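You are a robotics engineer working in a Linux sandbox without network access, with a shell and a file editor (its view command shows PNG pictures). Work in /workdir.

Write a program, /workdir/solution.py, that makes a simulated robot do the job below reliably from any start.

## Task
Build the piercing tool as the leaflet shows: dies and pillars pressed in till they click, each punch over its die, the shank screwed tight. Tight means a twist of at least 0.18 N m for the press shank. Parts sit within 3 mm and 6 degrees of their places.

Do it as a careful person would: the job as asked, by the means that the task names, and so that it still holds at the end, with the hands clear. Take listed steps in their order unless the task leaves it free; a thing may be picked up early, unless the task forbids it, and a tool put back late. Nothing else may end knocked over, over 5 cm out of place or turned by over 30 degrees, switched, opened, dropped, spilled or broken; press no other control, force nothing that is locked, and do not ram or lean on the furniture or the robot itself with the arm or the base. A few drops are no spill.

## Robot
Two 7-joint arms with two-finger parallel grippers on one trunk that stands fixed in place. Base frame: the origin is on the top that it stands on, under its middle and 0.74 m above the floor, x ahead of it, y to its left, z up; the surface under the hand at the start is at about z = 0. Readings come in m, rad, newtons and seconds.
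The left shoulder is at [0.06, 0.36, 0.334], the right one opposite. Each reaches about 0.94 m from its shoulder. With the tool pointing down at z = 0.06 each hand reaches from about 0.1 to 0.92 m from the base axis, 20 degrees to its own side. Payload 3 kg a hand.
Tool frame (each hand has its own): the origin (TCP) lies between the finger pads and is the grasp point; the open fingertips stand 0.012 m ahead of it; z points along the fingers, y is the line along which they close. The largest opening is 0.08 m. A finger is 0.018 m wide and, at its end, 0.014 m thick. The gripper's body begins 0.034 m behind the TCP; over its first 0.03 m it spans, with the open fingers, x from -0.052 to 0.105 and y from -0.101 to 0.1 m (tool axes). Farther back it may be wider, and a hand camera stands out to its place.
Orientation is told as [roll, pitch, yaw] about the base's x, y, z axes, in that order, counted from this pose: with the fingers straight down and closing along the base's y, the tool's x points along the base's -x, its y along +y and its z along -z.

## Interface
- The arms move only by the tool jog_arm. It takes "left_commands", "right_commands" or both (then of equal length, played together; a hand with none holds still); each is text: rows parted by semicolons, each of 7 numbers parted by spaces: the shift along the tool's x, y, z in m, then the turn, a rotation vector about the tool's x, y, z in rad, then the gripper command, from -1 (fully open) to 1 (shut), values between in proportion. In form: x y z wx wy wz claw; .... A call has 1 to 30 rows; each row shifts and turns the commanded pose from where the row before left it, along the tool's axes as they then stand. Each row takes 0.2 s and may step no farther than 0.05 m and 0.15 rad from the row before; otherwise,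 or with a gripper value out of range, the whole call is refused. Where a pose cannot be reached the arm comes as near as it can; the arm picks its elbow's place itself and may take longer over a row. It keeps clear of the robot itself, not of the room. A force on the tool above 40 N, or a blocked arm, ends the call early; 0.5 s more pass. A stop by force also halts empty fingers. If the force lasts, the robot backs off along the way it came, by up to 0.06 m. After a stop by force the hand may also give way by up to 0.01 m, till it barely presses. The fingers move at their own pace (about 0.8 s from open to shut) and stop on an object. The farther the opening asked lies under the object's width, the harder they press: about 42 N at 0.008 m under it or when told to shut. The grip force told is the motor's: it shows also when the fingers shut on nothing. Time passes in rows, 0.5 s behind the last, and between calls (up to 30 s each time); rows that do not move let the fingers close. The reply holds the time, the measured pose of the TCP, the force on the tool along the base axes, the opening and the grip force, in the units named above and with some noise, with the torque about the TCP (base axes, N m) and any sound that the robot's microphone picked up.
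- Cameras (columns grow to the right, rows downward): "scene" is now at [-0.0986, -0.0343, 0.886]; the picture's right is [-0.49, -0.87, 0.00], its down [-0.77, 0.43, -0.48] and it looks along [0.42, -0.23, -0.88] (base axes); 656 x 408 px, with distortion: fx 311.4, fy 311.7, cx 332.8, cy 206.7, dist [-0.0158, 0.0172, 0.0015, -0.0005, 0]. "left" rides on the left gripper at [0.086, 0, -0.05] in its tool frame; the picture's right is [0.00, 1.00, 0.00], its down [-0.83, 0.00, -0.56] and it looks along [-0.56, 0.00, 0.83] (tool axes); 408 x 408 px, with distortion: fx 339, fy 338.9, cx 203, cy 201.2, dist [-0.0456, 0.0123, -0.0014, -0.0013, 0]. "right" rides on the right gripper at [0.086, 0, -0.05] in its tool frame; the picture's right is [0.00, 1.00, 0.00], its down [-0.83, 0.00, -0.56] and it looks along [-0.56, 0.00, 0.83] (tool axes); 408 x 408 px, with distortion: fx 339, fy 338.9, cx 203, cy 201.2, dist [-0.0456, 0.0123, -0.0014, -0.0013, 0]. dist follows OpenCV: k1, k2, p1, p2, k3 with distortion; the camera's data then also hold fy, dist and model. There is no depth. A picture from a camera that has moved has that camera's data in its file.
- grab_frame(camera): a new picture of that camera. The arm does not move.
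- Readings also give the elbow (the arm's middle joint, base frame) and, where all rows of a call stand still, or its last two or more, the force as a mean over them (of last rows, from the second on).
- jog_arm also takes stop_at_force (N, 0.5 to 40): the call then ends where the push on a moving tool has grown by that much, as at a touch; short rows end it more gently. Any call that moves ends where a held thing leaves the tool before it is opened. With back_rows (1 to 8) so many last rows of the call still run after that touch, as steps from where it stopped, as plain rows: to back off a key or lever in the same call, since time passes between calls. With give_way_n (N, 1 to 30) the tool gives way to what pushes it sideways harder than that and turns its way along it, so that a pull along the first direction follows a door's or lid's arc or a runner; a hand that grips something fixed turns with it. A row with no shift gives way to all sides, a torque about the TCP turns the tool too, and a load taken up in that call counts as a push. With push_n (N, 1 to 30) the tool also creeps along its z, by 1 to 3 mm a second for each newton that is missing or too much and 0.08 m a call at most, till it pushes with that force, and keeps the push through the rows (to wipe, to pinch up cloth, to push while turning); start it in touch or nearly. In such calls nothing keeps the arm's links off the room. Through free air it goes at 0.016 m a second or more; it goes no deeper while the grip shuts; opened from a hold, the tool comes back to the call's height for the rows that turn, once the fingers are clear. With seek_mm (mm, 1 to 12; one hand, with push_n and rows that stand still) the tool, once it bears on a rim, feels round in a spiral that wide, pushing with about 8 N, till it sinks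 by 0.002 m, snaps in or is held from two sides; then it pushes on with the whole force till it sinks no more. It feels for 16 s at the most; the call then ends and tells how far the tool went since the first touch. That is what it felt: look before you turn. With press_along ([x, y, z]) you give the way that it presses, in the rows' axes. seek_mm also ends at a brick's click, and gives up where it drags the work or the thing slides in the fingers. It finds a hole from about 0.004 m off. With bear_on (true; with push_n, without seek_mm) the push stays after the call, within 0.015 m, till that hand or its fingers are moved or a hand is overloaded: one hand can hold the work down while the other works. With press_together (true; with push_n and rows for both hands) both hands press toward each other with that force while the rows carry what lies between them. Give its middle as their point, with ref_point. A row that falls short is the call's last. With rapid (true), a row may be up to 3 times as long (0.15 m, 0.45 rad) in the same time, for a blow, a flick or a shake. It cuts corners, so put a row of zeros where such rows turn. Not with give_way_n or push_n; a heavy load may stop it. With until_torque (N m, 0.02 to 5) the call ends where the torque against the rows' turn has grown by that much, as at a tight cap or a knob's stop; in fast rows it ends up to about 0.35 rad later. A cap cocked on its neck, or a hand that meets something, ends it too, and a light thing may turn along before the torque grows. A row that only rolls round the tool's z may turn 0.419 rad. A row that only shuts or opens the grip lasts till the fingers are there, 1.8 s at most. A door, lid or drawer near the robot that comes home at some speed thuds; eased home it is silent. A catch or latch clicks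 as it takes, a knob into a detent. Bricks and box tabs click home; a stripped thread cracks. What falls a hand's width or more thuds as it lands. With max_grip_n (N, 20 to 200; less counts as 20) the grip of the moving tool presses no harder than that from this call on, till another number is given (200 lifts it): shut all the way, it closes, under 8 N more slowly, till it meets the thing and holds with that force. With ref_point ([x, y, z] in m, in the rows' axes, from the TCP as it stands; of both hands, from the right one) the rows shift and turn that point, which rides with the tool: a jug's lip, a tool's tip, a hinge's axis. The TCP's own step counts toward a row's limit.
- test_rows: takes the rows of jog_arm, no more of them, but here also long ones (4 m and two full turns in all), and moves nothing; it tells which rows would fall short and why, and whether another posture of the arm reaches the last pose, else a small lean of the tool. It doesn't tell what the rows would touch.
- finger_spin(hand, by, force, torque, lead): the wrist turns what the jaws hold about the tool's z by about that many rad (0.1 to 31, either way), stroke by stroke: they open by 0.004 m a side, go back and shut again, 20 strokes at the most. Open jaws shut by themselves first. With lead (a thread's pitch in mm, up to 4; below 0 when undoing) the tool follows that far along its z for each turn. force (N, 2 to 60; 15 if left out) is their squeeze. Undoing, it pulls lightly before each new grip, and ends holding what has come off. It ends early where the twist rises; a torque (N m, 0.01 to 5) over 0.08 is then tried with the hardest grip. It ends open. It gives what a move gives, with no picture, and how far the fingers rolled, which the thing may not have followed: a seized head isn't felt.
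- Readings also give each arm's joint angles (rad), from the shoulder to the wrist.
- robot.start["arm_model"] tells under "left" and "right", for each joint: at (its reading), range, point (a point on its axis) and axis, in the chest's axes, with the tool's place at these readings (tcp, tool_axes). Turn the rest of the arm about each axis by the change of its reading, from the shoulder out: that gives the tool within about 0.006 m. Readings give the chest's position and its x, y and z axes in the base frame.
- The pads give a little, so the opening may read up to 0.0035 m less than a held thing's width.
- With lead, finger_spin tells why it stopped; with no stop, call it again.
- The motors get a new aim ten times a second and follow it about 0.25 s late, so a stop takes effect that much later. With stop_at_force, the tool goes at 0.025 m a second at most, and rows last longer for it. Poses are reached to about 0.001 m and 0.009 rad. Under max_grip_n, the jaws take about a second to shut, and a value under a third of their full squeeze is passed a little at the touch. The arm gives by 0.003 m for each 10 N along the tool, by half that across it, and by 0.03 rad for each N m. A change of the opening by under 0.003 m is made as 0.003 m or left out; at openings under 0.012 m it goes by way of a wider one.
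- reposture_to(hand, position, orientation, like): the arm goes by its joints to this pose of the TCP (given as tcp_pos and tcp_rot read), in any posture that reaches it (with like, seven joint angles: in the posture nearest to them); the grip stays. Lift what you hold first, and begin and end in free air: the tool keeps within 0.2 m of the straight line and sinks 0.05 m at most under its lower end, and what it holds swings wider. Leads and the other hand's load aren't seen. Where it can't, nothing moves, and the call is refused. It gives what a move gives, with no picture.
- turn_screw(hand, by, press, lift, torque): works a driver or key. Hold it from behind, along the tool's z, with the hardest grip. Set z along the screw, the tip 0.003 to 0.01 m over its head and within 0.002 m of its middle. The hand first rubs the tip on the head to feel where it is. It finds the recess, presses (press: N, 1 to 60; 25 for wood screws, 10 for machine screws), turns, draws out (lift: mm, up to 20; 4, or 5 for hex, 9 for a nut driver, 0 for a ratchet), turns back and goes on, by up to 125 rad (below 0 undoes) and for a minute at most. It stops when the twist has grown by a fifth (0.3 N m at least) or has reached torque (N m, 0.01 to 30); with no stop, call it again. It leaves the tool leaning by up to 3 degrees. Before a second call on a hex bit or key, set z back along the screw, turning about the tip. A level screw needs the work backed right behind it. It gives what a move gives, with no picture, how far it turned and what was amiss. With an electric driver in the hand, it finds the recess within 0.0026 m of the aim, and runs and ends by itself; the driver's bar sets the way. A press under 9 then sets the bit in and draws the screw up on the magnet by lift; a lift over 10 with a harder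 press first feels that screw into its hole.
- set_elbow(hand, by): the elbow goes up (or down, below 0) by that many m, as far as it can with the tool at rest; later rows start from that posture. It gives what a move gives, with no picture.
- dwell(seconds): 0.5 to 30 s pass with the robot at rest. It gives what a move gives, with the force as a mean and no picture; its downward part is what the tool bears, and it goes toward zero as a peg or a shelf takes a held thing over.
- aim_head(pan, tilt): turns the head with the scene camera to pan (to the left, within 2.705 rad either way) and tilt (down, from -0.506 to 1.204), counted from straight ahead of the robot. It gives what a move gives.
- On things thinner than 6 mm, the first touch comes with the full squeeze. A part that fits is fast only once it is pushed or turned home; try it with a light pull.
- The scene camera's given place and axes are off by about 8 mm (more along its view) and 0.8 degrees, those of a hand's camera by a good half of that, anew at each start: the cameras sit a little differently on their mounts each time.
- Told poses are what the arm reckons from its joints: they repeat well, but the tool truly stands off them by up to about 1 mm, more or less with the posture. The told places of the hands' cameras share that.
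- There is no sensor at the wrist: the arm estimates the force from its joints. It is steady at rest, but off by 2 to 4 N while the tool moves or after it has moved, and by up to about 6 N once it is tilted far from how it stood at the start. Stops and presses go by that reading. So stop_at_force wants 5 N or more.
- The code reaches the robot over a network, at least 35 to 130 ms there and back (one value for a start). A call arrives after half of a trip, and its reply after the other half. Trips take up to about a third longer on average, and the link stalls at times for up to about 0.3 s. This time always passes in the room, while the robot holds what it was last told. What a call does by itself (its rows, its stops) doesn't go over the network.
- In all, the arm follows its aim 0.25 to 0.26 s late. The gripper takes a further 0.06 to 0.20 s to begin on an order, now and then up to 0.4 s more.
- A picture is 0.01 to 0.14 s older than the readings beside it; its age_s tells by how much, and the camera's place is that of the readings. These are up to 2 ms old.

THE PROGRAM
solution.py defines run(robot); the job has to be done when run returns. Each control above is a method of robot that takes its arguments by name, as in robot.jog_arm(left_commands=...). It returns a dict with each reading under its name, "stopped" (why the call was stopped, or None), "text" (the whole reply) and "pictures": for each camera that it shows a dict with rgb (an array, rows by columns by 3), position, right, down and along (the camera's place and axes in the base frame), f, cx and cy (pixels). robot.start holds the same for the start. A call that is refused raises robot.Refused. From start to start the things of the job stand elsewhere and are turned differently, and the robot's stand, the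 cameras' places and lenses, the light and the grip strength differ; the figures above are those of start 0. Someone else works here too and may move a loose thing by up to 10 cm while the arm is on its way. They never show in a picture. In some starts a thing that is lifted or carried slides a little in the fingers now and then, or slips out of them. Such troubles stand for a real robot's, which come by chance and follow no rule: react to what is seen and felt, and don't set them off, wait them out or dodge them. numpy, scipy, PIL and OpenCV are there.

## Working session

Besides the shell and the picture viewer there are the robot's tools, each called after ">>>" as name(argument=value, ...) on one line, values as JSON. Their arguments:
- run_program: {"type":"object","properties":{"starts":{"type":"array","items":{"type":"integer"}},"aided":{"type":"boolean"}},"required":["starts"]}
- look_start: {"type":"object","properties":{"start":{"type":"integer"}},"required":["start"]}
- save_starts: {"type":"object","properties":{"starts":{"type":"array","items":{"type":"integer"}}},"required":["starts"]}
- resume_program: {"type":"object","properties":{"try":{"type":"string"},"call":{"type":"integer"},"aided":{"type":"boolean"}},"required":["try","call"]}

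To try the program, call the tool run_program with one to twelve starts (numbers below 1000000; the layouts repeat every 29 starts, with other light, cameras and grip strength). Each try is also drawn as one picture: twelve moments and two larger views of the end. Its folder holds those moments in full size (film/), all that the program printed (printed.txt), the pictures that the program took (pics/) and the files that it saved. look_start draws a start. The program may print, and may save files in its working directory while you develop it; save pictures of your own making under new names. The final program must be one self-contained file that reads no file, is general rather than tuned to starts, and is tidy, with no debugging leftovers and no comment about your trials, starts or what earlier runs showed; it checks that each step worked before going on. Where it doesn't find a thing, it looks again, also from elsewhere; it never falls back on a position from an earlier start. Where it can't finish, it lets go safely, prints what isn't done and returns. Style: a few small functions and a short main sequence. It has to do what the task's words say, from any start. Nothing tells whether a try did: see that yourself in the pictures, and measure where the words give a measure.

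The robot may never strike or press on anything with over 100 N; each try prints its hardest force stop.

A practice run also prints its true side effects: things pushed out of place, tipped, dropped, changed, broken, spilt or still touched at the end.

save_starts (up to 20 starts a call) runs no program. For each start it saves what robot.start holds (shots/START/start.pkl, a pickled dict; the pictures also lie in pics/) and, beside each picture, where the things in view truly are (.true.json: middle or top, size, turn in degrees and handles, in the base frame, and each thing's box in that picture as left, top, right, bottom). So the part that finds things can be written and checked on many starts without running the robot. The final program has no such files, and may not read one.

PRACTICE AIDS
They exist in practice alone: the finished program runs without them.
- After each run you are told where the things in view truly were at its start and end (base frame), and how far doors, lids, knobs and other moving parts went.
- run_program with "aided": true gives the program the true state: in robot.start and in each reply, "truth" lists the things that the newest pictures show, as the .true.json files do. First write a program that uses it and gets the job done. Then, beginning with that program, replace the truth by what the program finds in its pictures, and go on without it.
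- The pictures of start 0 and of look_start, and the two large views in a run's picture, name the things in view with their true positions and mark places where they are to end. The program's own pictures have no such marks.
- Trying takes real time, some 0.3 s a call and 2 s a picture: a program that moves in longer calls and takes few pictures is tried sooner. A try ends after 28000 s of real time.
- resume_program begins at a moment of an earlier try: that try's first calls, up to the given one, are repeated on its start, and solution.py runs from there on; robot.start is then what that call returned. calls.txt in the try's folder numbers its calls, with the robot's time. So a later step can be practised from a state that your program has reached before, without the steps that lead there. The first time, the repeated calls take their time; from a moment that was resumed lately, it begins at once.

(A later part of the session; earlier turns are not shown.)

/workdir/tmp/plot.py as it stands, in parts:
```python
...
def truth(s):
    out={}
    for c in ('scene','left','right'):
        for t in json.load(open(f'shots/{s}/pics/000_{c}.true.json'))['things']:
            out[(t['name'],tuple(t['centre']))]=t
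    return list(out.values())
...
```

View /workdir/tmp/lay1.png

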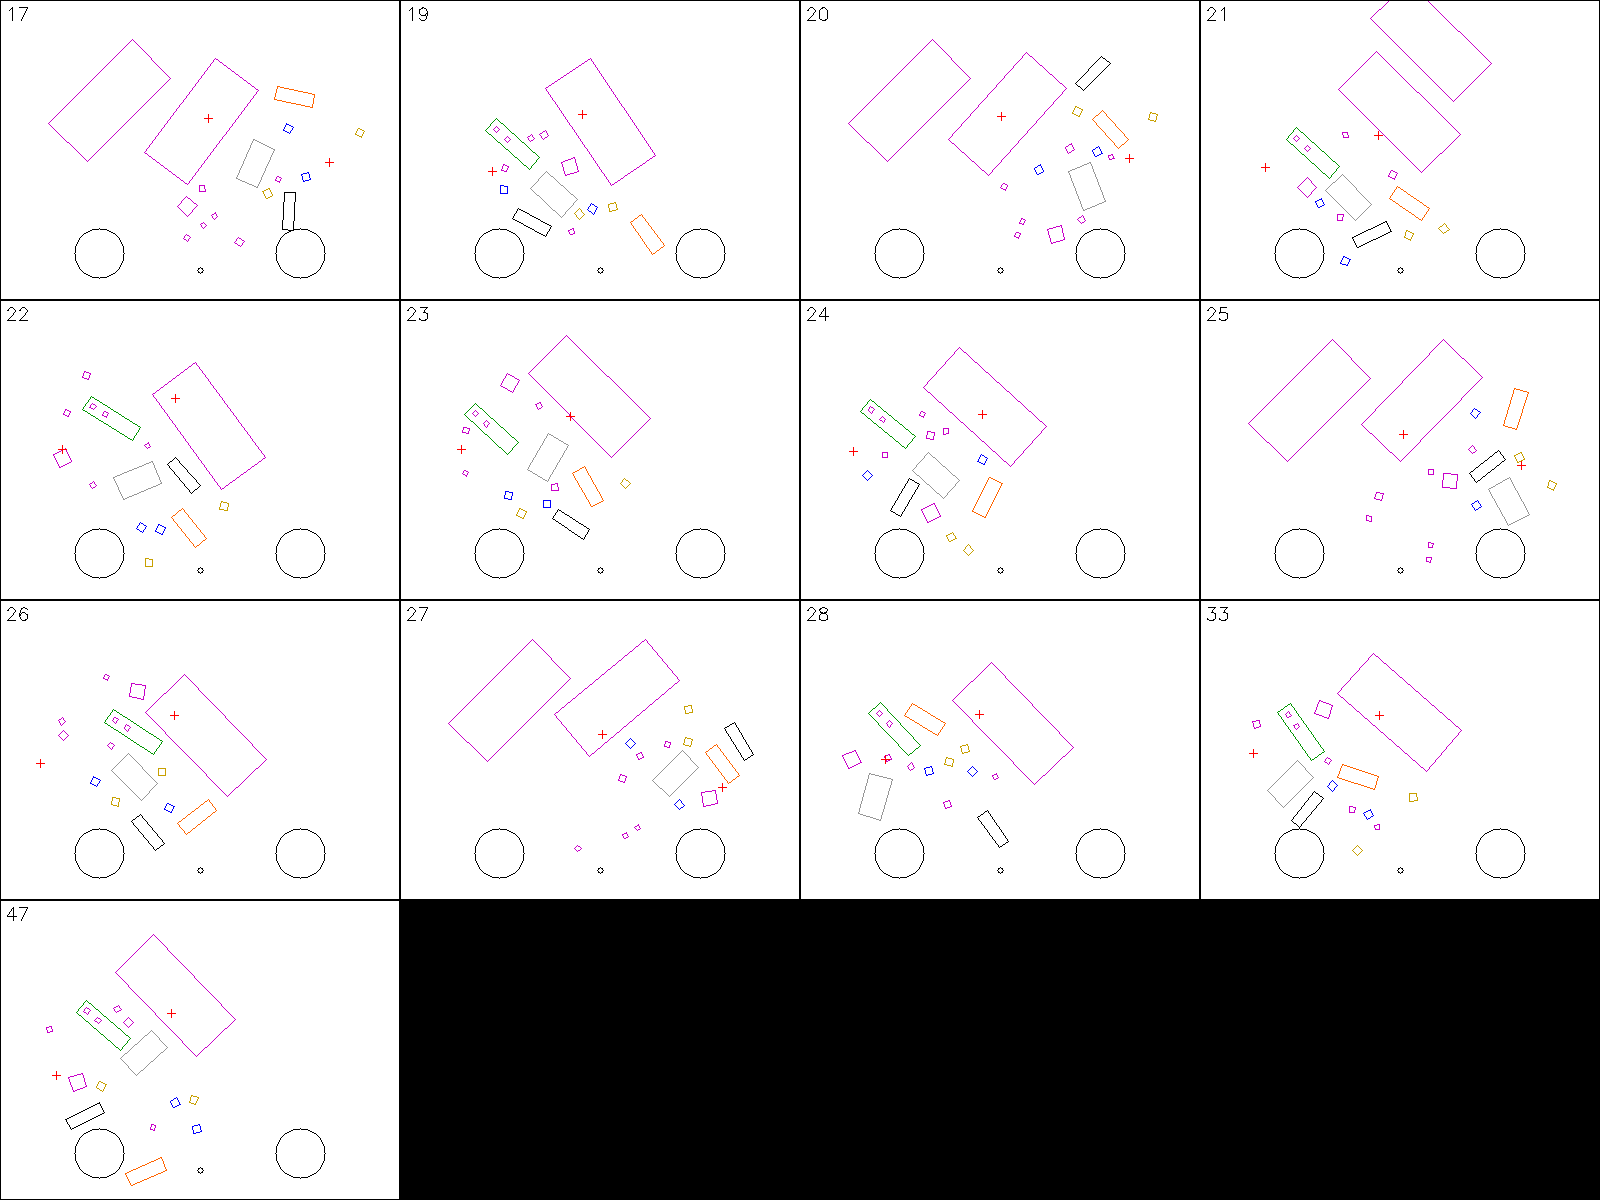

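```bash
cd /workdir; ls runs runs/*
```

```text
runs:
003_start2

runs/003_start2:
pics
```

```bash
cd /workdir; mkdir -p dev; cat > dev/base0.py <<'E'
import numpy as np, cv2, pickle
from scipy.spatial.transform import Rotation as Rot
R0=np.diag([-1.,1,-1])
class B:
    def __init__(s,robot):
        s.r=robot; s.last=robot.start; s.g={'left':-1,'right':-1}
    def pose(s,h):
        return np.array(s.last[h+'_tcp_pos']), Rot.from_euler('xyz',s.last[h+'_tcp_rot']).as_matrix()@R0
    def jog(s,h,rows,**kw):
        txt=';'.join(' '.join('%.6f'%v for v in list(r[:6])+[r[6] if len(r)>6 else s.g[h]]) for r in rows)
        s.last=s.r.jog_arm(**{h+'_commands':txt},**kw); return s.last
    def move(s,h,p,R=None,step=.04,**kw):
        p0,Ra=s.pose(h); R=Ra if R is None else R
        w=Rot.from_matrix(Ra.T@R).as_rotvec(); d=np.array(p)-p0
        n=int(max(1,np.ceil(np.linalg.norm(d)/step),np.ceil(np.linalg.norm(w)/.14)))
        rows=[list((Ra@Rot.from_rotvec(w*i/n).as_matrix()).T@d/n)+list(w/n) for i in range(n)]
        for i in range(0,n,30): r=s.jog(h,rows[i:i+30],**kw)
        p1,R1=s.pose(h)
        print(h,'move',np.round(p,4),'err',np.round((p1-p)*1e3,1),np.round(Rot.from_matrix(R1@R.T).as_rotvec(),4),r['stopped'],r[h+'_joint angles'],r[h+'_force'],list(r['pictures']))
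        return r
    def cam(s,h,target,along,dist,right):
        a=np.array(along,float);a/=np.linalg.norm(a); r=np.array(right,float); r-=a*(a@r); r/=np.linalg.norm(r)
        C=np.c_[r,np.cross(a,r),a]
        T=np.array([[0,1,0],[-.829,0,-.559],[-.559,0,.829]]).T
        R=Rot.from_matrix(C@T.T).as_matrix()
        s.move(h,np.array(target)-a*dist-R@[.086,0,-.05],R)
        return s.r.grab_frame(camera=h)
def down(yaw): return Rot.from_euler('z',yaw).as_matrix()@R0
E
cat dev/base0.py > solution.py; cat >> solution.py <<'E'
def run(robot):
    b=B(robot)
    u=np.array([.766,-.643,0]); n=np.array([-.643,-.766,0]); z=np.array([0,0,1.])
    c=np.array([.612,-.075,.133])+n*.02
    N=n*.7+z*.7; up=-n*.5+z*.866
    r=b.cam('right',c,-N,.38,-u)
    print(b.last['text']); print(r['text'], r.keys())
    for a,v in((-.12,.06),(0,.06),(.12,.06),(.12,-.06),(0,-.06),(-.12,-.06)):
        b.cam('right',c+u*a+up*v,-N,.18,-u)
    b.move('right',[.4,-.25,.2],down(0))
    for t in ([.388,-.192,.02],[.442,-.338,.01],[.245,-.343,.02],[.28,-.03,.03],[.2,-.04,.05],[.375,-.45,.02],[.54,-.28,.01],[.275,-.246,.01]):
        b.cam('right',t,[.56,0,-.83],.2,[0,1,0])
    b.move('right',[.2,-.18,.2],down(0.8))
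    b.cam('right',[.092,-.179,.02],[0,.56,-.83],.2,[-1,0,0])
    print(robot.test_rows(right_commands='0.1 0 0 0 0 0 -1; 0.1 0 0 0 0 0 -1;0.1 0 0 0 0 0 -1'))
E
```

```text
(no output)
```

>>> run_program(starts=[0], aided=true)

```text
start 0: the program ran to its end; ended at 32 s after 35 calls; force stops 0; side effects: none; picture: runs/004_start0/film.png
truly, at the start (base frame, m): die shoe middle [0.388, -0.192, 0.01], turned -143.0 degrees; stripper collar middle [0.573, -0.311, 0.006], turned -120.0 degrees; blue die spring middle [0.363, -0.403, 0.014], turned 98.0 degrees; stripper collar middle [0.685, -0.381, 0.006], turned -113.0 degrees; blue die spring middle [0.386, -0.501, 0.014], turned 30.0 degrees; large piercing punch middle [0.308, -0.027, 0.031], turned 152.0 degrees; small piercing punch middle [0.256, -0.02, 0.031], turned 131.0 degrees; black stripper plate middle [0.442, -0.338, 0.005], turned -55.0 degrees; orange punch plate middle [0.245, -0.343, 0.018], turned -73.0 degrees; guide pillar middle [0.157, -0.001, 0.052], turned -45.0 degrees; guide pillar middle [0.194, -0.038, 0.052], turned -45.0 degrees; large die button middle [0.275, -0.246, 0.01], turned -110.0 degrees; small die button middle [0.513, -0.248, 0.01], turned 162.0 degrees; press shank middle [0.092, -0.179, 0.018], turned -130.0 degrees; piercing tool leaflet middle [0.612, -0.075, 0.133], turned -40.0 degrees; reducer leaflet middle [0.605, 0.323, 0.133], turned 135.0 degrees
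truly, at the end (base frame, m): die shoe middle [0.388, -0.192, 0.01], turned -143.0 degrees; stripper collar middle [0.573, -0.311, 0.006], turned -120.0 degrees; blue die spring middle [0.363, -0.403, 0.014], turned 98.0 degrees; stripper collar middle [0.685, -0.381, 0.006], turned -113.0 degrees; blue die spring middle [0.386, -0.501, 0.014], turned 30.0 degrees; large piercing punch middle [0.308, -0.027, 0.031], turned 152.0 degrees; small piercing punch middle [0.256, -0.02, 0.031], turned 131.0 degrees; black stripper plate middle [0.442, -0.338, 0.005], turned -55.0 degrees; orange punch plate middle [0.245, -0.343, 0.018], turned -73.0 degrees; guide pillar middle [0.157, -0.001, 0.052], turned -45.0 degrees; guide pillar middle [0.194, -0.038, 0.052], turned -45.0 degrees; large die button middle [0.275, -0.246, 0.01], turned -110.0 degrees; small die button middle [0.513, -0.248, 0.01], turned 162.0 degrees; pillar and punch holder middle [0.212, -0.057, 0.012], turned -45.0 degrees; piercing tool leaflet middle [0.612, -0.075, 0.133], turned -40.0 degrees; reducer leaflet middle [0.605, 0.323, 0.133], turned 135.0 degrees
ts end (1 is at the shoulder); short by 0.099 m and 0.0 rad; no clear posture reaches the last pose from here)', 'truth': [{'name': 'die shoe', 'centre': [0.388, -0.192, 0.01], 'size': [0.15, 0.084, 0.02], 'yaw': -143.0, 'tilt': 0, 'foot_top_z': [0.0, 0.02]}, {'name': 'stripper collar', 'centre': [0.573, -0.311, 0.006], 'size': [0.026, 0.026, 0.012], 'yaw': -120.0, 'tilt': 0, 'foot_top_z': [0.0, 0.012]}, {'name': 'blue die spring', 'centre': [0.363, -0.403, 0.014], 'size': [0.026, 0.026, 0.028], 'yaw': 98.0, 'tilt': 0, 'foot_top_z': [0.0, 0.028]}, {'name': 'stripper collar', 'centre': [0.685, -0.381, 0.006], 'size': [0.026, 0.026, 0.012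], 'yaw': -113.0, 'tilt': 0, 'foot_top_z': [0.0, 0.012]}, {'name': 'blue die spring', 'centre': [0.386, -0.501, 0.014], 'size': [0.026, 0.026, 0.028], 'yaw': 30.0, 'tilt': 0, 'foot_top_z': [0.0, 0.028]}, {'name': 'large piercing punch', 'centre': [0.308, -0.027, 0.031], 'size': [0.02, 0.02, 0.062], 'yaw': 152.0, 'tilt': 0, 'foot_top_z': [0.0, 0.062]}, {'name': 'small piercing punch', 'centre': [0.256, -0.02, 0.031], 'size': [0.016, 0.016, 0.062], 'yaw': 131.0, 'tilt': 0, 'foot_top_z': [0.0, 0.062]}, {'name': 'black stripper plate', 'centre': [0.442, -0.338, 0.005], 'size': [0.134, 0.04, 0.01], 'yaw': -55.0, 'tilt': 0, 'foot_top_z': [0.0, 0.01]}, {'name': 'orange punch plate', 'centre': [0.245, -0.343, 0.018], 'size': [0.138, 0.05, 0.036], 'yaw': -73.0, 'tilt': 0, 'foot_top_z': [0.0, 0.036]}, {'name': 'guide pillar', 'centre': [0.157, -0.001, 0.052], 'size': [0.016, 0.016, 0.094], 'yaw': -45.0, 'tilt': 0, 'foot_top_z': [0.005, 0.099]}, {'name': 'guide pillar', 'centre': [0.194, -0.038, 0.052], 'size': [0.016, 0.016, 0.094], 'yaw': -45.0, 'tilt': 0, 'foot_top_z': [0.005, 0.099]}, {'name': 'large die button', 'centre': [0.275, -0.246, 0.01], 'size': [0.024, 0.024, 0.019], 'yaw': -110.0, 'tilt': 0, 'foot_top_z': [0.0, 0.019]}, {'name': 'small die button', 'centre': [0.513, -0.248, 0.01], 'size': [0.018, 0.018, 0.019], 'yaw': 162.0, 'tilt': 0, 'foot_top_z': [0.0, 0.019]}, {'name': 'press shank', 'centre': [0.092, -0.179, 0.018], 'size': [0.05, 0.05, 0.036], 'yaw': -130.0, 'tilt': 0, 'foot_top_z': [0.0, 0.036]}, {'name': 'pillar and punch holder', 'centre': [0.212, -0.057, 0.012], 'size': [0.208, 0.056, 0.024], 'yaw': -45.0, 'tilt': 0, 'foot_top_z': [0.0, 0.024]}, {'name': 'piercing tool leaflet', 'centre': [0.612, -0.075, 0.133], 'size': [0.42, 0.193, 0.265], 'yaw': -40.0, 'tilt':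 0, 'foot_top_z': [0.0, 0.265]}], 'pictures': {}}
```

```bash
cd /workdir; cut -c1-330 runs/004_start0/printed.txt; ls runs/004_start0 runs/004_start0/pics; head -5 runs/004_start0/calls.txt | cut -c1-200
cat > dev/mont.py <<'E'
import sys,cv2,numpy as np,os
out,cols,scale=sys.argv[1],int(sys.argv[2]),float(sys.argv[3])
ims=[]
for f in sys.argv[4:]:
    im=cv2.resize(cv2.imread(f),None,fx=scale,fy=scale,interpolation=cv2.INTER_CUBIC if scale>=1 else cv2.INTER_AREA)
    ims.append(cv2.putText(im,os.path.basename(f)[:-4],(3,14),0,.45,(0,255,255),1))
H=max(i.shape[0] for i in ims);W=max(i.shape[1] for i in ims)
ims=[cv2.copyMakeBorder(i,0,H-i.shape[0],0,W-i.shape[1],0) for i in ims]
while len(ims)%cols: ims.append(ims[0]*0)
cv2.imwrite(out,np.vstack([np.hstack(ims[i:i+cols]) for i in range(0,len(ims),cols)]))
E
```

```text
right move [ 0.4868 -0.2242  0.369 ] err [-0.5  0.8 -0.3] [-0.0001  0.0001  0.0035] None [0.082, -0.422, 0.178, 2.447, 0.225, 0.967, -0.74] [1.6, 0.9, 0.2] []
time: 2.4
left_tcp_pos: [0.6714, 0.0496, 0.2839]
left_tcp_rot: [0.0, 0.0, 0.0]
left_force: [0.1, -0.1, 0.4]
left_ft_torque: [0.0, 0.0, 0.02]
left_gripper_width: 0.0799
left_grasp_force: 0.0
left_joint angles: [0.468, 0.464, 0.002, 1.546, -0.002, 1.131, 0.471]
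left_elbow: [0.2521, 0.263, 0.58]
right_tcp_pos: [0.4863, -0.2234, 0.3687]
right_tcp_rot: [0.0, -0.192, 0.876]
right_force: [1.6, 0.9, 0.2]
right_ft_torque: [-0.04, 0.07, -0.21]
right_gripper_width: 0.0799
right_grasp_force: 0.1
right_joint angles: [0.082, -0.422, 0.178, 2.447, 0.225, 0.967, -0.74]
right_elbow: [0.004, -0.3499, 0.6561]
right joints allow a turn about the tool's z of: [3.491, -3.84]
chest position: [0.0001, 0.0, 0.3341]
chest axes: [[1.0, 0.0001, 0.0], [-0.0001, 1.0, 0.0], [0.0, 0.0, 1.0]]
head pan, tilt: [-0.51, 1.068]
taken dict_keys(['stopped', 'text', 'taken', 'truth', 'pictures'])
right move [ 0.5051 -0.0157  0.2796] err [ 1.  -1.7  0.9] [0.0027 0.0003 0.0019] None [0.197, 0.023, 0.45, 2.243, 0.056, 0.691, -0.267] [0.7, 0.7, 0.5] []
right move [ 0.597  -0.0929  0.2796] err [-0.6  1.1  0.1] [ 0.0006 -0.0005 -0.0055] None [0.099, 0.136, 0.358, 2.1, 0.045, 0.737, -0.449] [0.5, 0.3, 0.4] []
right move [ 0.6889 -0.17    0.2796] err [ 0.7 -0.4 -0.4] [0.0018 0.0024 0.0061] None [0.007, 0.312, 0.286, 1.852, 0.033, 0.834, -0.625] [-0.8, 0.8, 0.4] []
right move [ 0.6503 -0.216   0.1757] err [-1.  -0.3  0.2] [ 0.0014 -0.0012 -0.0015] None [-0.086, 0.337, 0.312, 2.124, 0.035, 0.543, -0.696] [0.2, -0.3, 1.2] []
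right move [ 0.5584 -0.1388  0.1757] err [ 0.3  0.7 -0.2] [-0.0064 -0.0011 -0.0044] None [0.035, 0.185, 0.37, 2.356, 0.033, 0.443, -0.504] [0.2, 0.5, 0.9] []
right move [ 0.4665 -0.0617  0.1757] err [-0.2 -0.   0. ] [ 0.0014 -0.0012  0.0005] None [0.168, 0.077, 0.456, 2.51, 0.038, 0.375, -0.286] [0.7, 0.8, 0.1] []
right move [ 0.4  -0.25  0.2 ] err [ 0.6 -0.8  0.1] [ 0.005 -0.    -0.003] None [0.012, -0.37, 0.33, 2.829, 0.195, 0.672, 0.171] [0.6, 1.0, 0.8] []
right move [ 0.3622 -0.192   0.1358] err [-0.7  0.8  0.1] [-0.005   0.0023  0.004 ] None [0.08, -0.195, 0.483, 2.892, 0.208, 0.436, 0.363] [0.7, 0.0, -0.1] []
right move [ 0.4162 -0.338   0.1258] err [-0.1 -1.1 -0.3] [-0.002   0.0023  0.    ] None [-0.15, -0.11, 0.225, 2.862, 0.063, 0.389, 0.016] [0.1, 1.5, 1.5] []
right move [ 0.2192 -0.343   0.1358] err [104.9   2.3  -5.4] [-0.002   0.0003 -0.002 ] None [-0.866, -1.012, 1.379, 3.032, 1.311, 1.037, -0.738] [0.9, 0.2, 0.7] []
right move [ 0.2542 -0.03    0.1458] err [  68.6 -304.3  -15.4] [-0.002   0.0003 -0.002 ] None [-0.85, -1.059, 1.398, 3.032, 1.337, 1.08, -0.724] [0.6, 0.8, 1.0] []
right move [ 0.1742 -0.04    0.1658] err [ 148.6 -294.3  -35.4] [-0.002   0.0003 -0.002 ] None [-0.85, -1.059, 1.398, 3.032, 1.337, 1.08, -0.724] [0.5, 0.9, 1.0] []
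right move [ 0.3492 -0.45    0.1358] err [ 0.5 -1.   0.4] [0.003  0.0003 0.001 ] None [-1.384, -0.897, 1.393, 2.918, 1.23, 0.958, -1.117] [0.3, 0.6, 0.6] []
right move [ 0.5142 -0.28    0.1258] err [-1.3  0.3 -0.6] [ 0.     -0.0037  0.002 ] None [-1.484, -0.948, 1.721, 2.431, 1.229, 1.021, -0.63] [1.5, 0.0, 1.1] []
right move [ 0.2492 -0.246   0.1258] err [46.5 -4.7  0.9] [0.     0.0023 0.    ] None [-0.552, -1.573, 1.573, 3.03, 1.571, 1.574, -0.438] [1.2, -0.2, 0.9] []
right move [ 0.2  -0.18  0.2 ] err [ 92.4 -67.4 -70.3] [-0.0105  0.0009 -0.765 ] None [-0.529, -1.62, 1.571, 3.032, 1.566, 1.621, -0.454] [0.3, -0.1, 1.4] []
right move [ 0.092  -0.2048  0.1358] err [199.3 -40.8  -6.3] [-1.2700e-02  1.4000e-03 -1.5197e+00] None [-0.524, -1.628, 1.573, 3.03, 1.567, 1.632, -0.464] [0.8, 0.3, 0.1] []
{'stopped': None, 'text': 'right hand would fall short: row 1, 2, 3 (row 1: joint 4 at its end (1 is at the shoulder); short by 0.099 m and 0.0 rad; no clear posture reaches the last pose from here)', 'right hand would fall short': 'row 1, 2, 3 (row 1: joint 4 at its end (1 is at the shoulder); short by 0.099 m and 0.0 rad; no c
runs/004_start0:
calls.txt
film
film.png
pics
printed.txt
solution.py

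runs/004_start0/pics:
000_left.json
000_left.png
000_right.json
000_right.png
000_scene.json
000_scene.png
002_right.json
002_right.png
005_right.json
005_right.png
007_right.json
007_right.png
009_right.json
009_right.png
012_right.json
012_right.png
014_right.json
014_right.png
016_right.json
016_right.png
020_right.json
020_right.png
022_right.json
022_right.png
025_right.json
025_right.png
027_right.json
027_right.png
029_right.json
029_right.png
031_right.json
031_right.png
034_right.json
034_right.png
036_right.json
036_right.png
039_right.json
039_right.png
1 2.4 s jog_arm
2 2.5 s grab_frame
3 5.1 s jog_arm
4 5.2 s grab_frame
5 7.2 s jog_arm
```

```bash
cd /workdir; P=runs/004_start0/pics; python3 - <<'E'
import cv2,numpy as np
P='/workdir/runs/004_start0/pics/'
f=lambda n,s:cv2.resize(cv2.imread(P+n+'_right.png')[::-1,::-1],None,fx=s,fy=s,interpolation=cv2.INTER_CUBIC)
cv2.imwrite('/workdir/tmp/a.png',f('002',2.5))
cv2.imwrite('/workdir/tmp/b.png',np.vstack([np.hstack([f(n,1.5) for n in('005','007','009')]),np.hstack([f(n,1.5) for n in('016','014','012')])]))
E
python3 dev/mont.py tmp/c.png 3 1.4 $P/02[025]_right.png $P/03[146]_right.png
```

```text
(no output)
```

View /workdir/tmp/b.png

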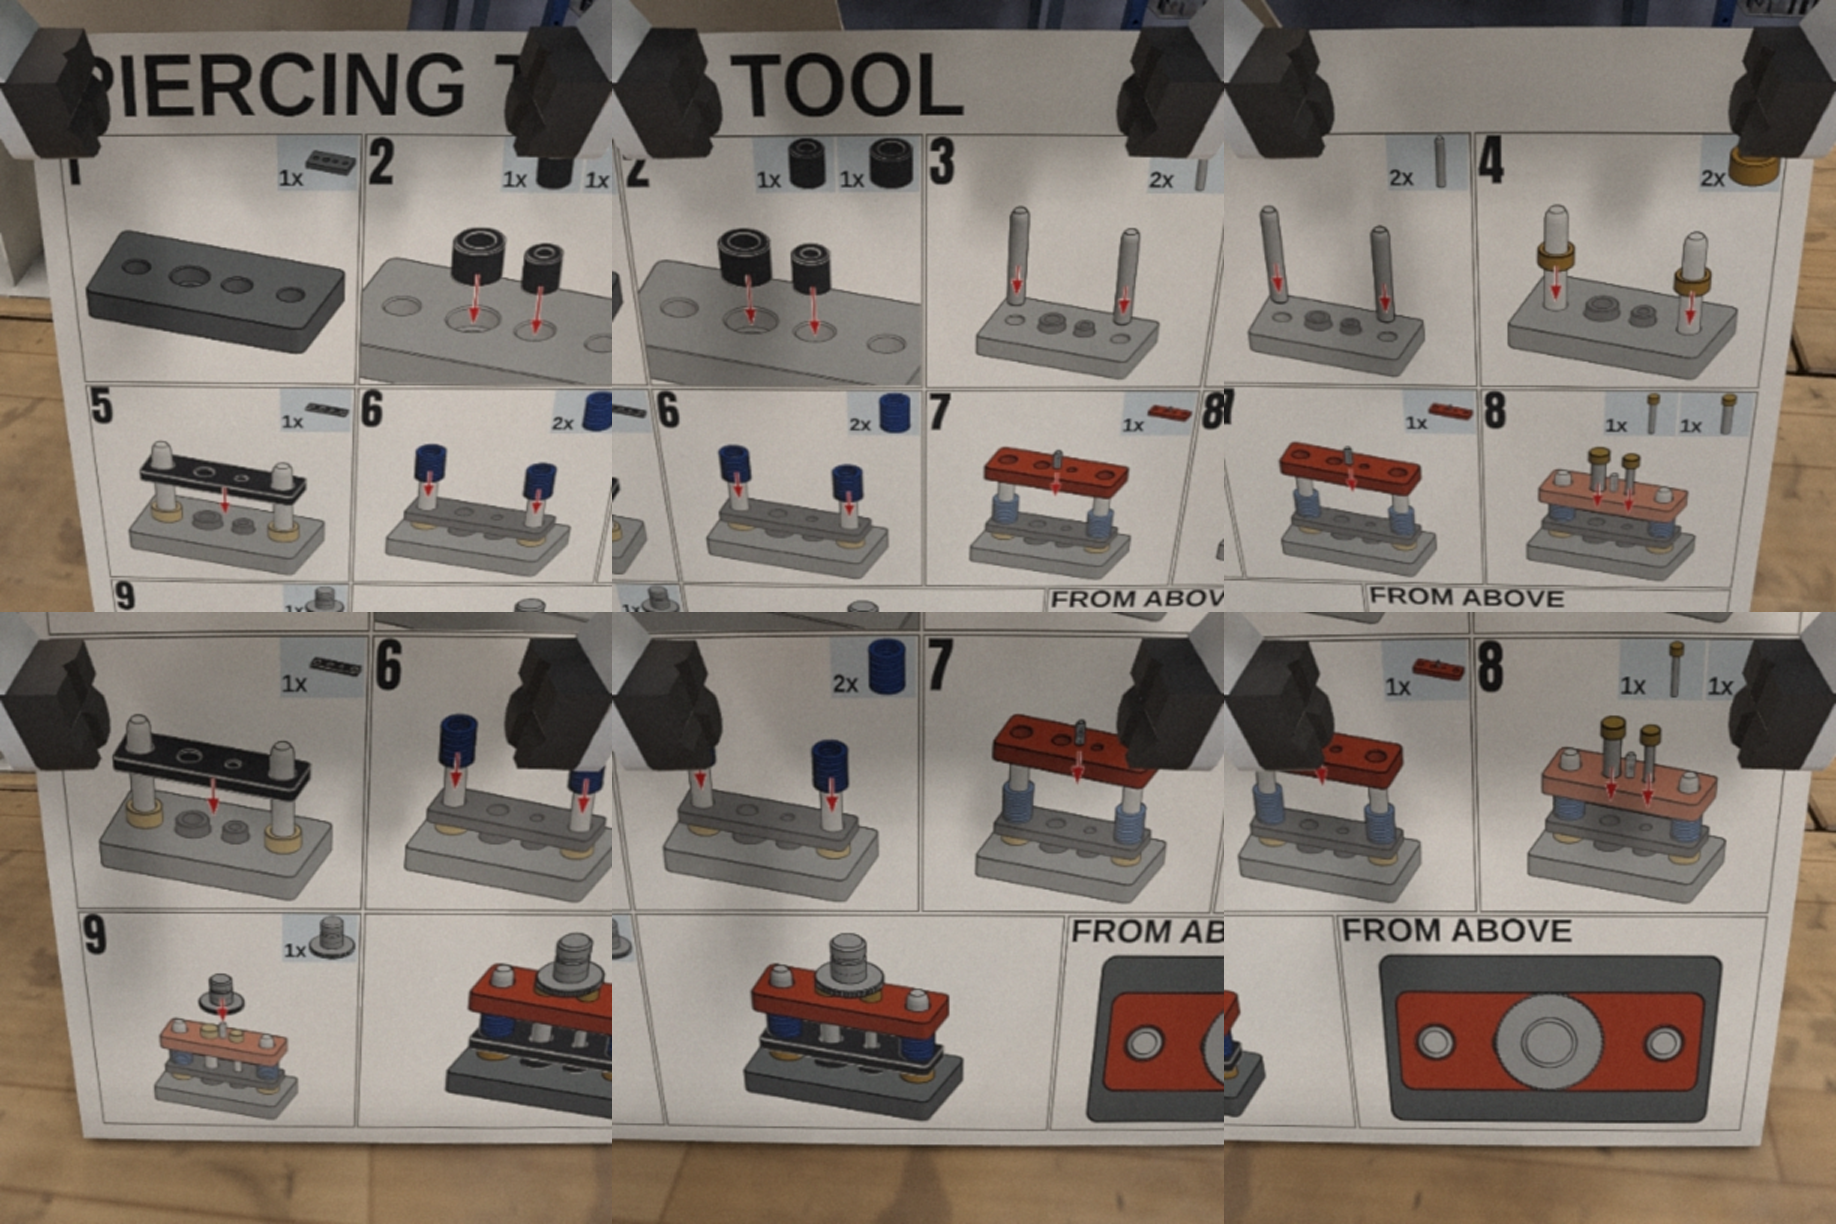

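View /workdir/tmp/c.png

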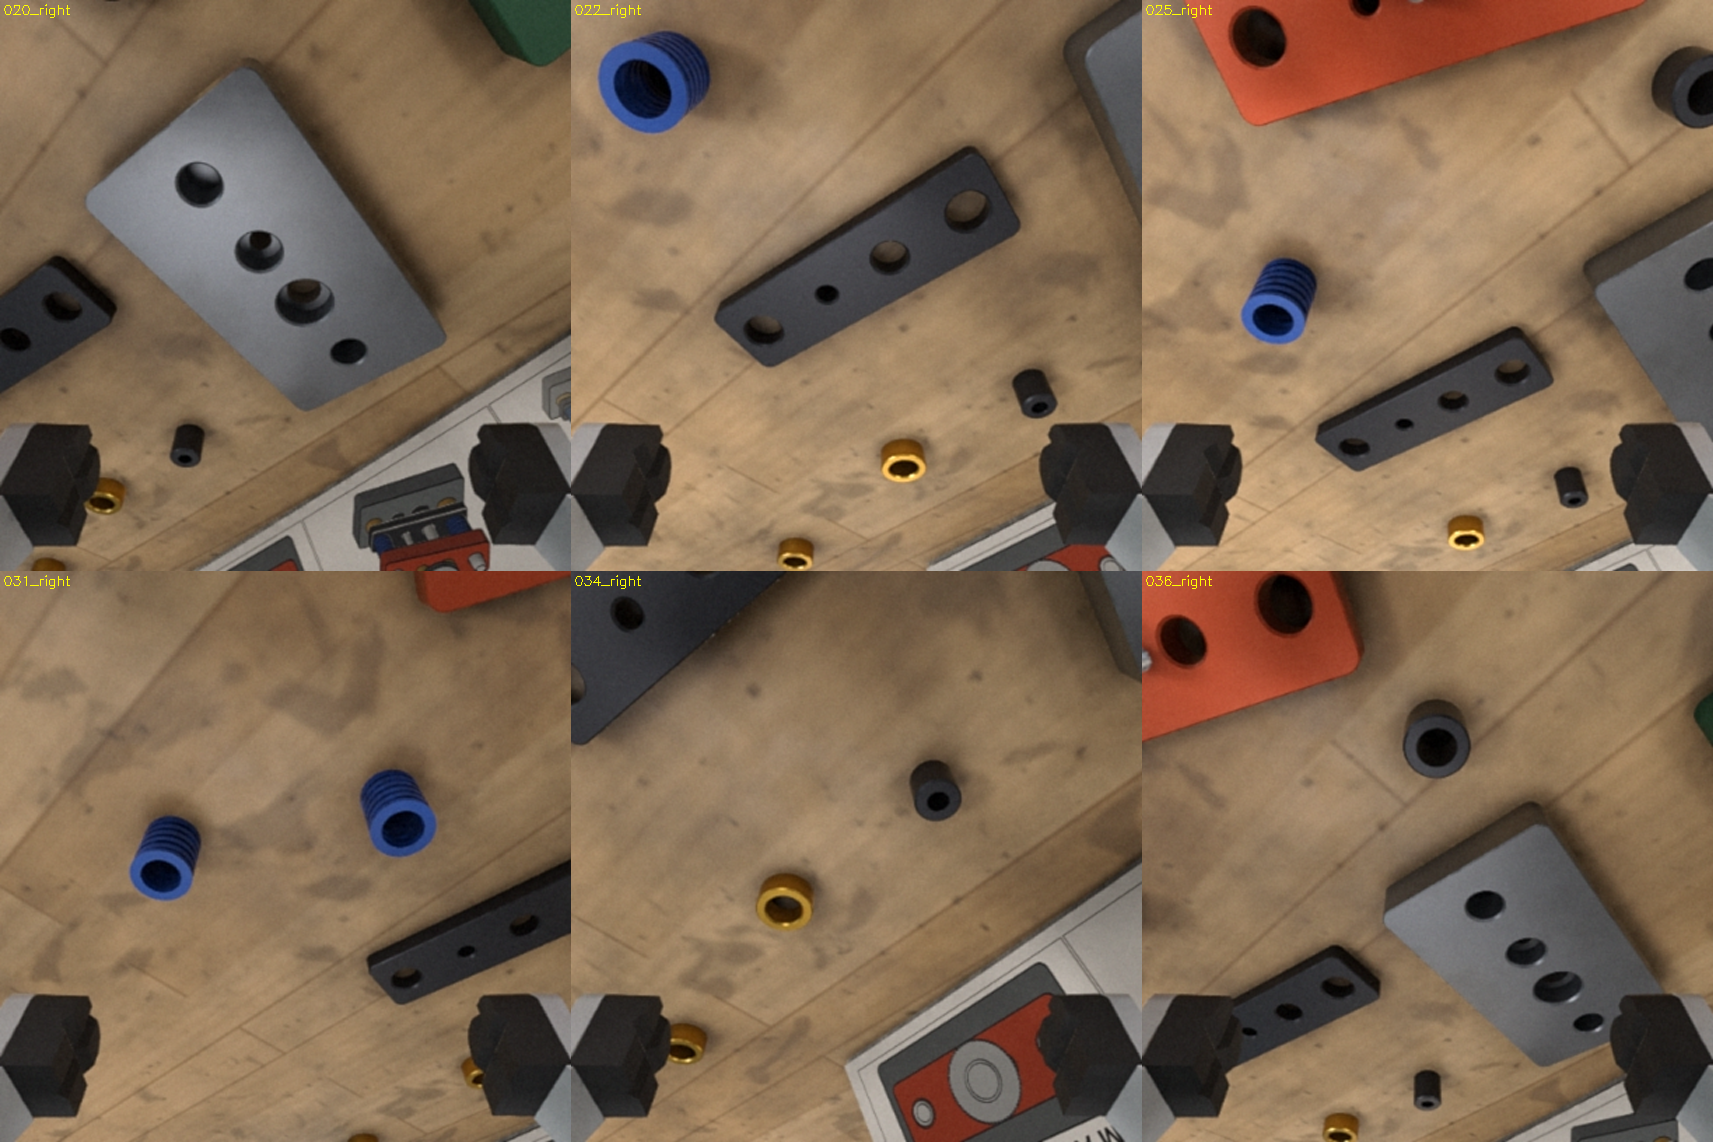

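```bash
cd /workdir
python3 dev/mont.py tmp/a.png 4 0.7 shots/{7,8,10,11,13,16,17,22,25,26,28,47}/pics/000_scene.png
```

```text
(no output)
```

>>> save_starts(starts=[29,58,30,45,54,57,62,76])

```text
shots/29: start.pkl, pics/000_scene.true.json, pics/000_right.true.json, pics/000_left.true.json
shots/58: start.pkl, pics/000_scene.true.json, pics/000_right.true.json, pics/000_left.true.json
shots/30: start.pkl, pics/000_scene.true.json, pics/000_right.true.json, pics/000_left.true.json
shots/45: start.pkl, pics/000_scene.true.json, pics/000_right.true.json, pics/000_left.true.json
shots/54: start.pkl, pics/000_scene.true.json, pics/000_right.true.json, pics/000_left.true.json
shots/57: start.pkl, pics/000_scene.true.json, pics/000_right.true.json, pics/000_left.true.json
shots/62: start.pkl, pics/000_scene.true.json, pics/000_right.true.json, pics/000_left.true.json
shots/76: start.pkl, pics/000_scene.true.json, pics/000_right.true.json, pics/000_left.true.json
```

View /workdir/tmp/a.png

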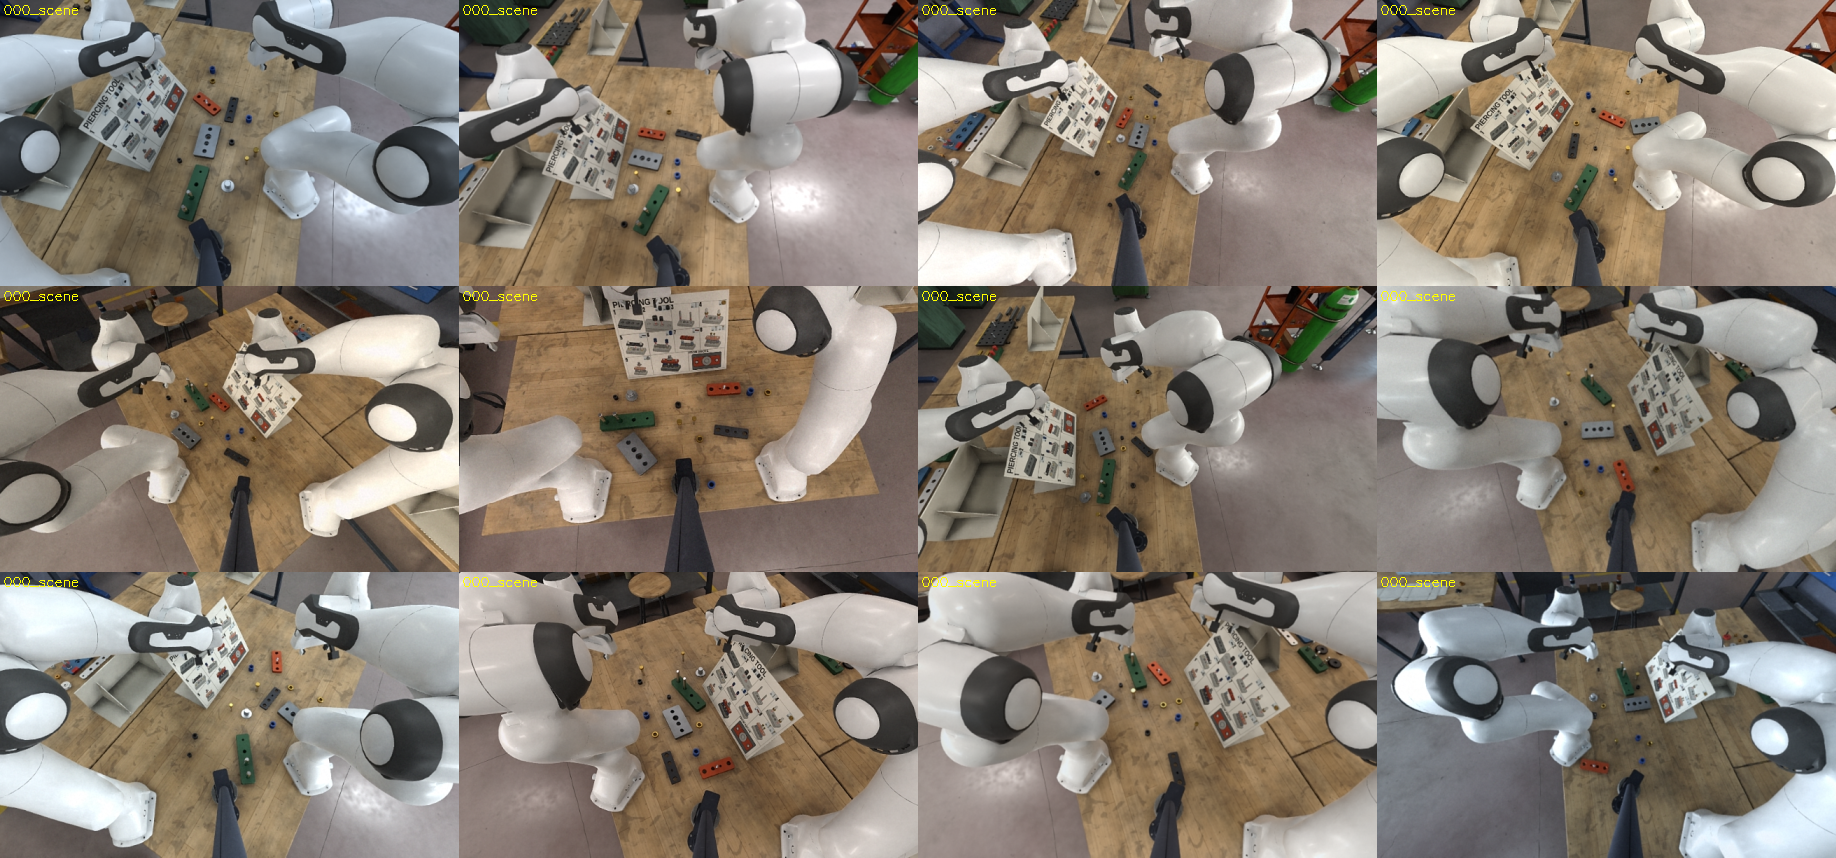

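```bash
cd /workdir; python3 - <<'E'
import sys,pickle,os; sys.path.insert(0,'tmp')
from plot import truth
import numpy as np
for g in ((0,29,58),(1,30),(16,45),(33,62)):
  for s in g:
    d=pickle.load(open(f'shots/{s}/start.pkl','rb'))
    T=sorted(truth(s),key=lambda t:t['name'])
    print(s,[(t['name'][:9],t['centre'][:2],t['yaw']) for t in T if t['name'] in('die shoe','press shank','piercing tool leaflet')],d['left_tcp_pos'],d['chest position'])
for s in sorted(int(x) for x in os.listdir('shots'))[:14]:
    d=pickle.load(open(f'shots/{s}/start.pkl','rb'))
    print(s,[(p['f'],p['cx'],p['cy'],p['dist'][0].item(),p['rgb'].shape[:2]) for p in d['pictures'].values()][:2], d['arm_model']['left']['point'][0])
print(sorted((round(t['centre'][0],2),round(t['centre'][1],2),t['yaw']) for s in list(range(29))+[33,47] if s not in(4,18) for t in truth(s) if t['name'].startswith('piercing')))
E
```

```text
0 [('die shoe', [0.388, -0.192], -143.0), ('piercing ', [0.612, -0.075], -40.0), ('press sha', [0.092, -0.179], -130.0)] [0.6714, 0.0494, 0.2839] [0.0001, 0.0, 0.3341]
29 [('die shoe', [0.388, -0.192], -143.0), ('piercing ', [0.612, -0.075], -40.0), ('press sha', [0.092, -0.179], -130.0)] [0.5846, -0.0337, 0.3035] [0.0001, -0.0001, 0.334]
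58 [('die shoe', [0.388, -0.192], -143.0), ('piercing ', [0.612, -0.075], -40.0), ('press sha', [0.092, -0.179], -130.0)] [0.5879, -0.0116, 0.3259] [0.0002, 0.0, 0.3341]
1 [('die shoe', [0.425, 0.178], -51.0), ('piercing ', [0.538, -0.045], -133.0), ('press sha', [0.576, 0.564], 161.0)] [0.3134, 0.438, 0.3103] [-0.0001, -0.0001, 0.3341]
30 [('die shoe', [0.425, 0.178], -51.0), ('piercing ', [0.538, -0.045], -133.0), ('press sha', [0.576, 0.564], 161.0)] [0.4493, 0.4982, 0.33] [0.0, -0.0001, 0.3341]
16 [('die shoe', [0.13, 0.171], 35.0), ('piercing ', [0.559, -0.004], -88.0), ('press sha', [0.378, 0.189], -176.0)] [0.4065, 0.5671, 0.3086] [-0.0001, 0.0, 0.3339]
45 [('die shoe', [0.13, 0.171], 35.0), ('piercing ', [0.559, -0.004], -88.0), ('press sha', [0.378, 0.189], -176.0)] [0.3383, 0.5149, 0.3332] [-0.0001, -0.0001, 0.3339]
33 [('die shoe', [0.307, 0.391], 135.0), ('piercing ', [0.564, 0.001], -131.0), ('press sha', [0.573, 0.272], -110.0)] [0.4176, 0.5246, 0.2952] [0.0, -0.0001, 0.334]
62 [('die shoe', [0.307, 0.391], 135.0), ('piercing ', [0.564, 0.001], -131.0), ('press sha', [0.573, 0.272], -110.0)] [0.407, 0.5342, 0.2865] [0.0001, -0.0, 0.334]
0 [(311.4, 332.8, 206.7, -0.0158, (408, 656)), (339.0, 203.0, 201.2, -0.0456, (408, 408))] [0.06, 0.36, 0.0]
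1 [(252.5, 332.8, 206.7, -0.0158, (408, 656)), (339.0, 203.0, 201.2, -0.0456, (408, 408))] [0.06, 0.36, 0.0]
2 [(315.1, 332.8, 206.7, -0.0158, (408, 656)), (339.0, 203.0, 201.2, -0.0456, (408, 408))] [0.06, 0.36, 0.0]
3 [(305.5, 332.8, 206.7, -0.0158, (408, 656)), (339.0, 203.0, 201.2, -0.0456, (408, 408))] [0.06, 0.36, 0.0]
5 [(255.7, 332.8, 206.7, -0.0158, (408, 656)), (339.0, 203.0, 201.2, -0.0456, (408, 408))] [0.06, 0.36, 0.0]
6 [(304.9, 332.8, 206.7, -0.0158, (408, 656)), (339.0, 203.0, 201.2, -0.0456, (408, 408))] [0.06, 0.36, 0.0]
7 [(346.1, 332.8, 206.7, -0.0158, (408, 656)), (339.0, 203.0, 201.2, -0.0456, (408, 408))] [0.06, 0.36, 0.0]
8 [(302.1, 332.8, 206.7, -0.0158, (408, 656)), (339.0, 203.0, 201.2, -0.0456, (408, 408))] [0.06, 0.36, 0.0]
9 [(282.3, 332.8, 206.7, -0.0158, (408, 656)), (339.0, 203.0, 201.2, -0.0456, (408, 408))] [0.06, 0.36, 0.0]
10 [(257.3, 332.8, 206.7, -0.0158, (408, 656)), (339.0, 203.0, 201.2, -0.0456, (408, 408))] [0.06, 0.36, 0.0]
11 [(296.0, 332.8, 206.7, -0.0158, (408, 656)), (339.0, 203.0, 201.2, -0.0456, (408, 408))] [0.06, 0.36, 0.0]
12 [(341.2, 332.8, 206.7, -0.0158, (408, 656)), (339.0, 203.0, 201.2, -0.0456, (408, 408))] [0.06, 0.36, 0.0]
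13 [(260.6, 332.8, 206.7, -0.0158, (408, 656)), (339.0, 203.0, 201.2, -0.0456, (408, 408))] [0.06, 0.36, 0.0]
14 [(258.4, 332.8, 206.7, -0.0158, (408, 656)), (339.0, 203.0, 201.2, -0.0456, (408, 408))] [0.06, 0.36, 0.0]
[(0.48, -0.02, -136.0), (0.48, -0.01, -126.0), (0.52, -0.05, -136.0), (0.52, -0.03, -144.0), (0.52, -0.03, -130.0), (0.53, -0.01, -37.0), (0.53, -0.0, -146.0), (0.53, 0.0, -134.0), (0.54, -0.04, -133.0), (0.55, -0.03, -45.0), (0.56, -0.04, -44.0), (0.56, -0.03, -55.0), (0.56, -0.03, -42.0), (0.56, -0.02, -41.0), (0.56, 0.0, -135.0), (0.56, 0.0, -131.0), (0.56, -0.0, -88.0), (0.56, 0.02, -136.0), (0.57, -0.03, -49.0), (0.57, -0.02, -48.0), (0.58, 0.05, -132.0), (0.59, -0.02, -45.0), (0.59, 0.04, -139.0), (0.6, -0.08, -44.0), (0.61, -0.07, -40.0), (0.62, -0.1, -44.0), (0.62, -0.06, -50.0), (0.62, 0.04, -135.0), (0.62, 0.09, -136.0)]
```

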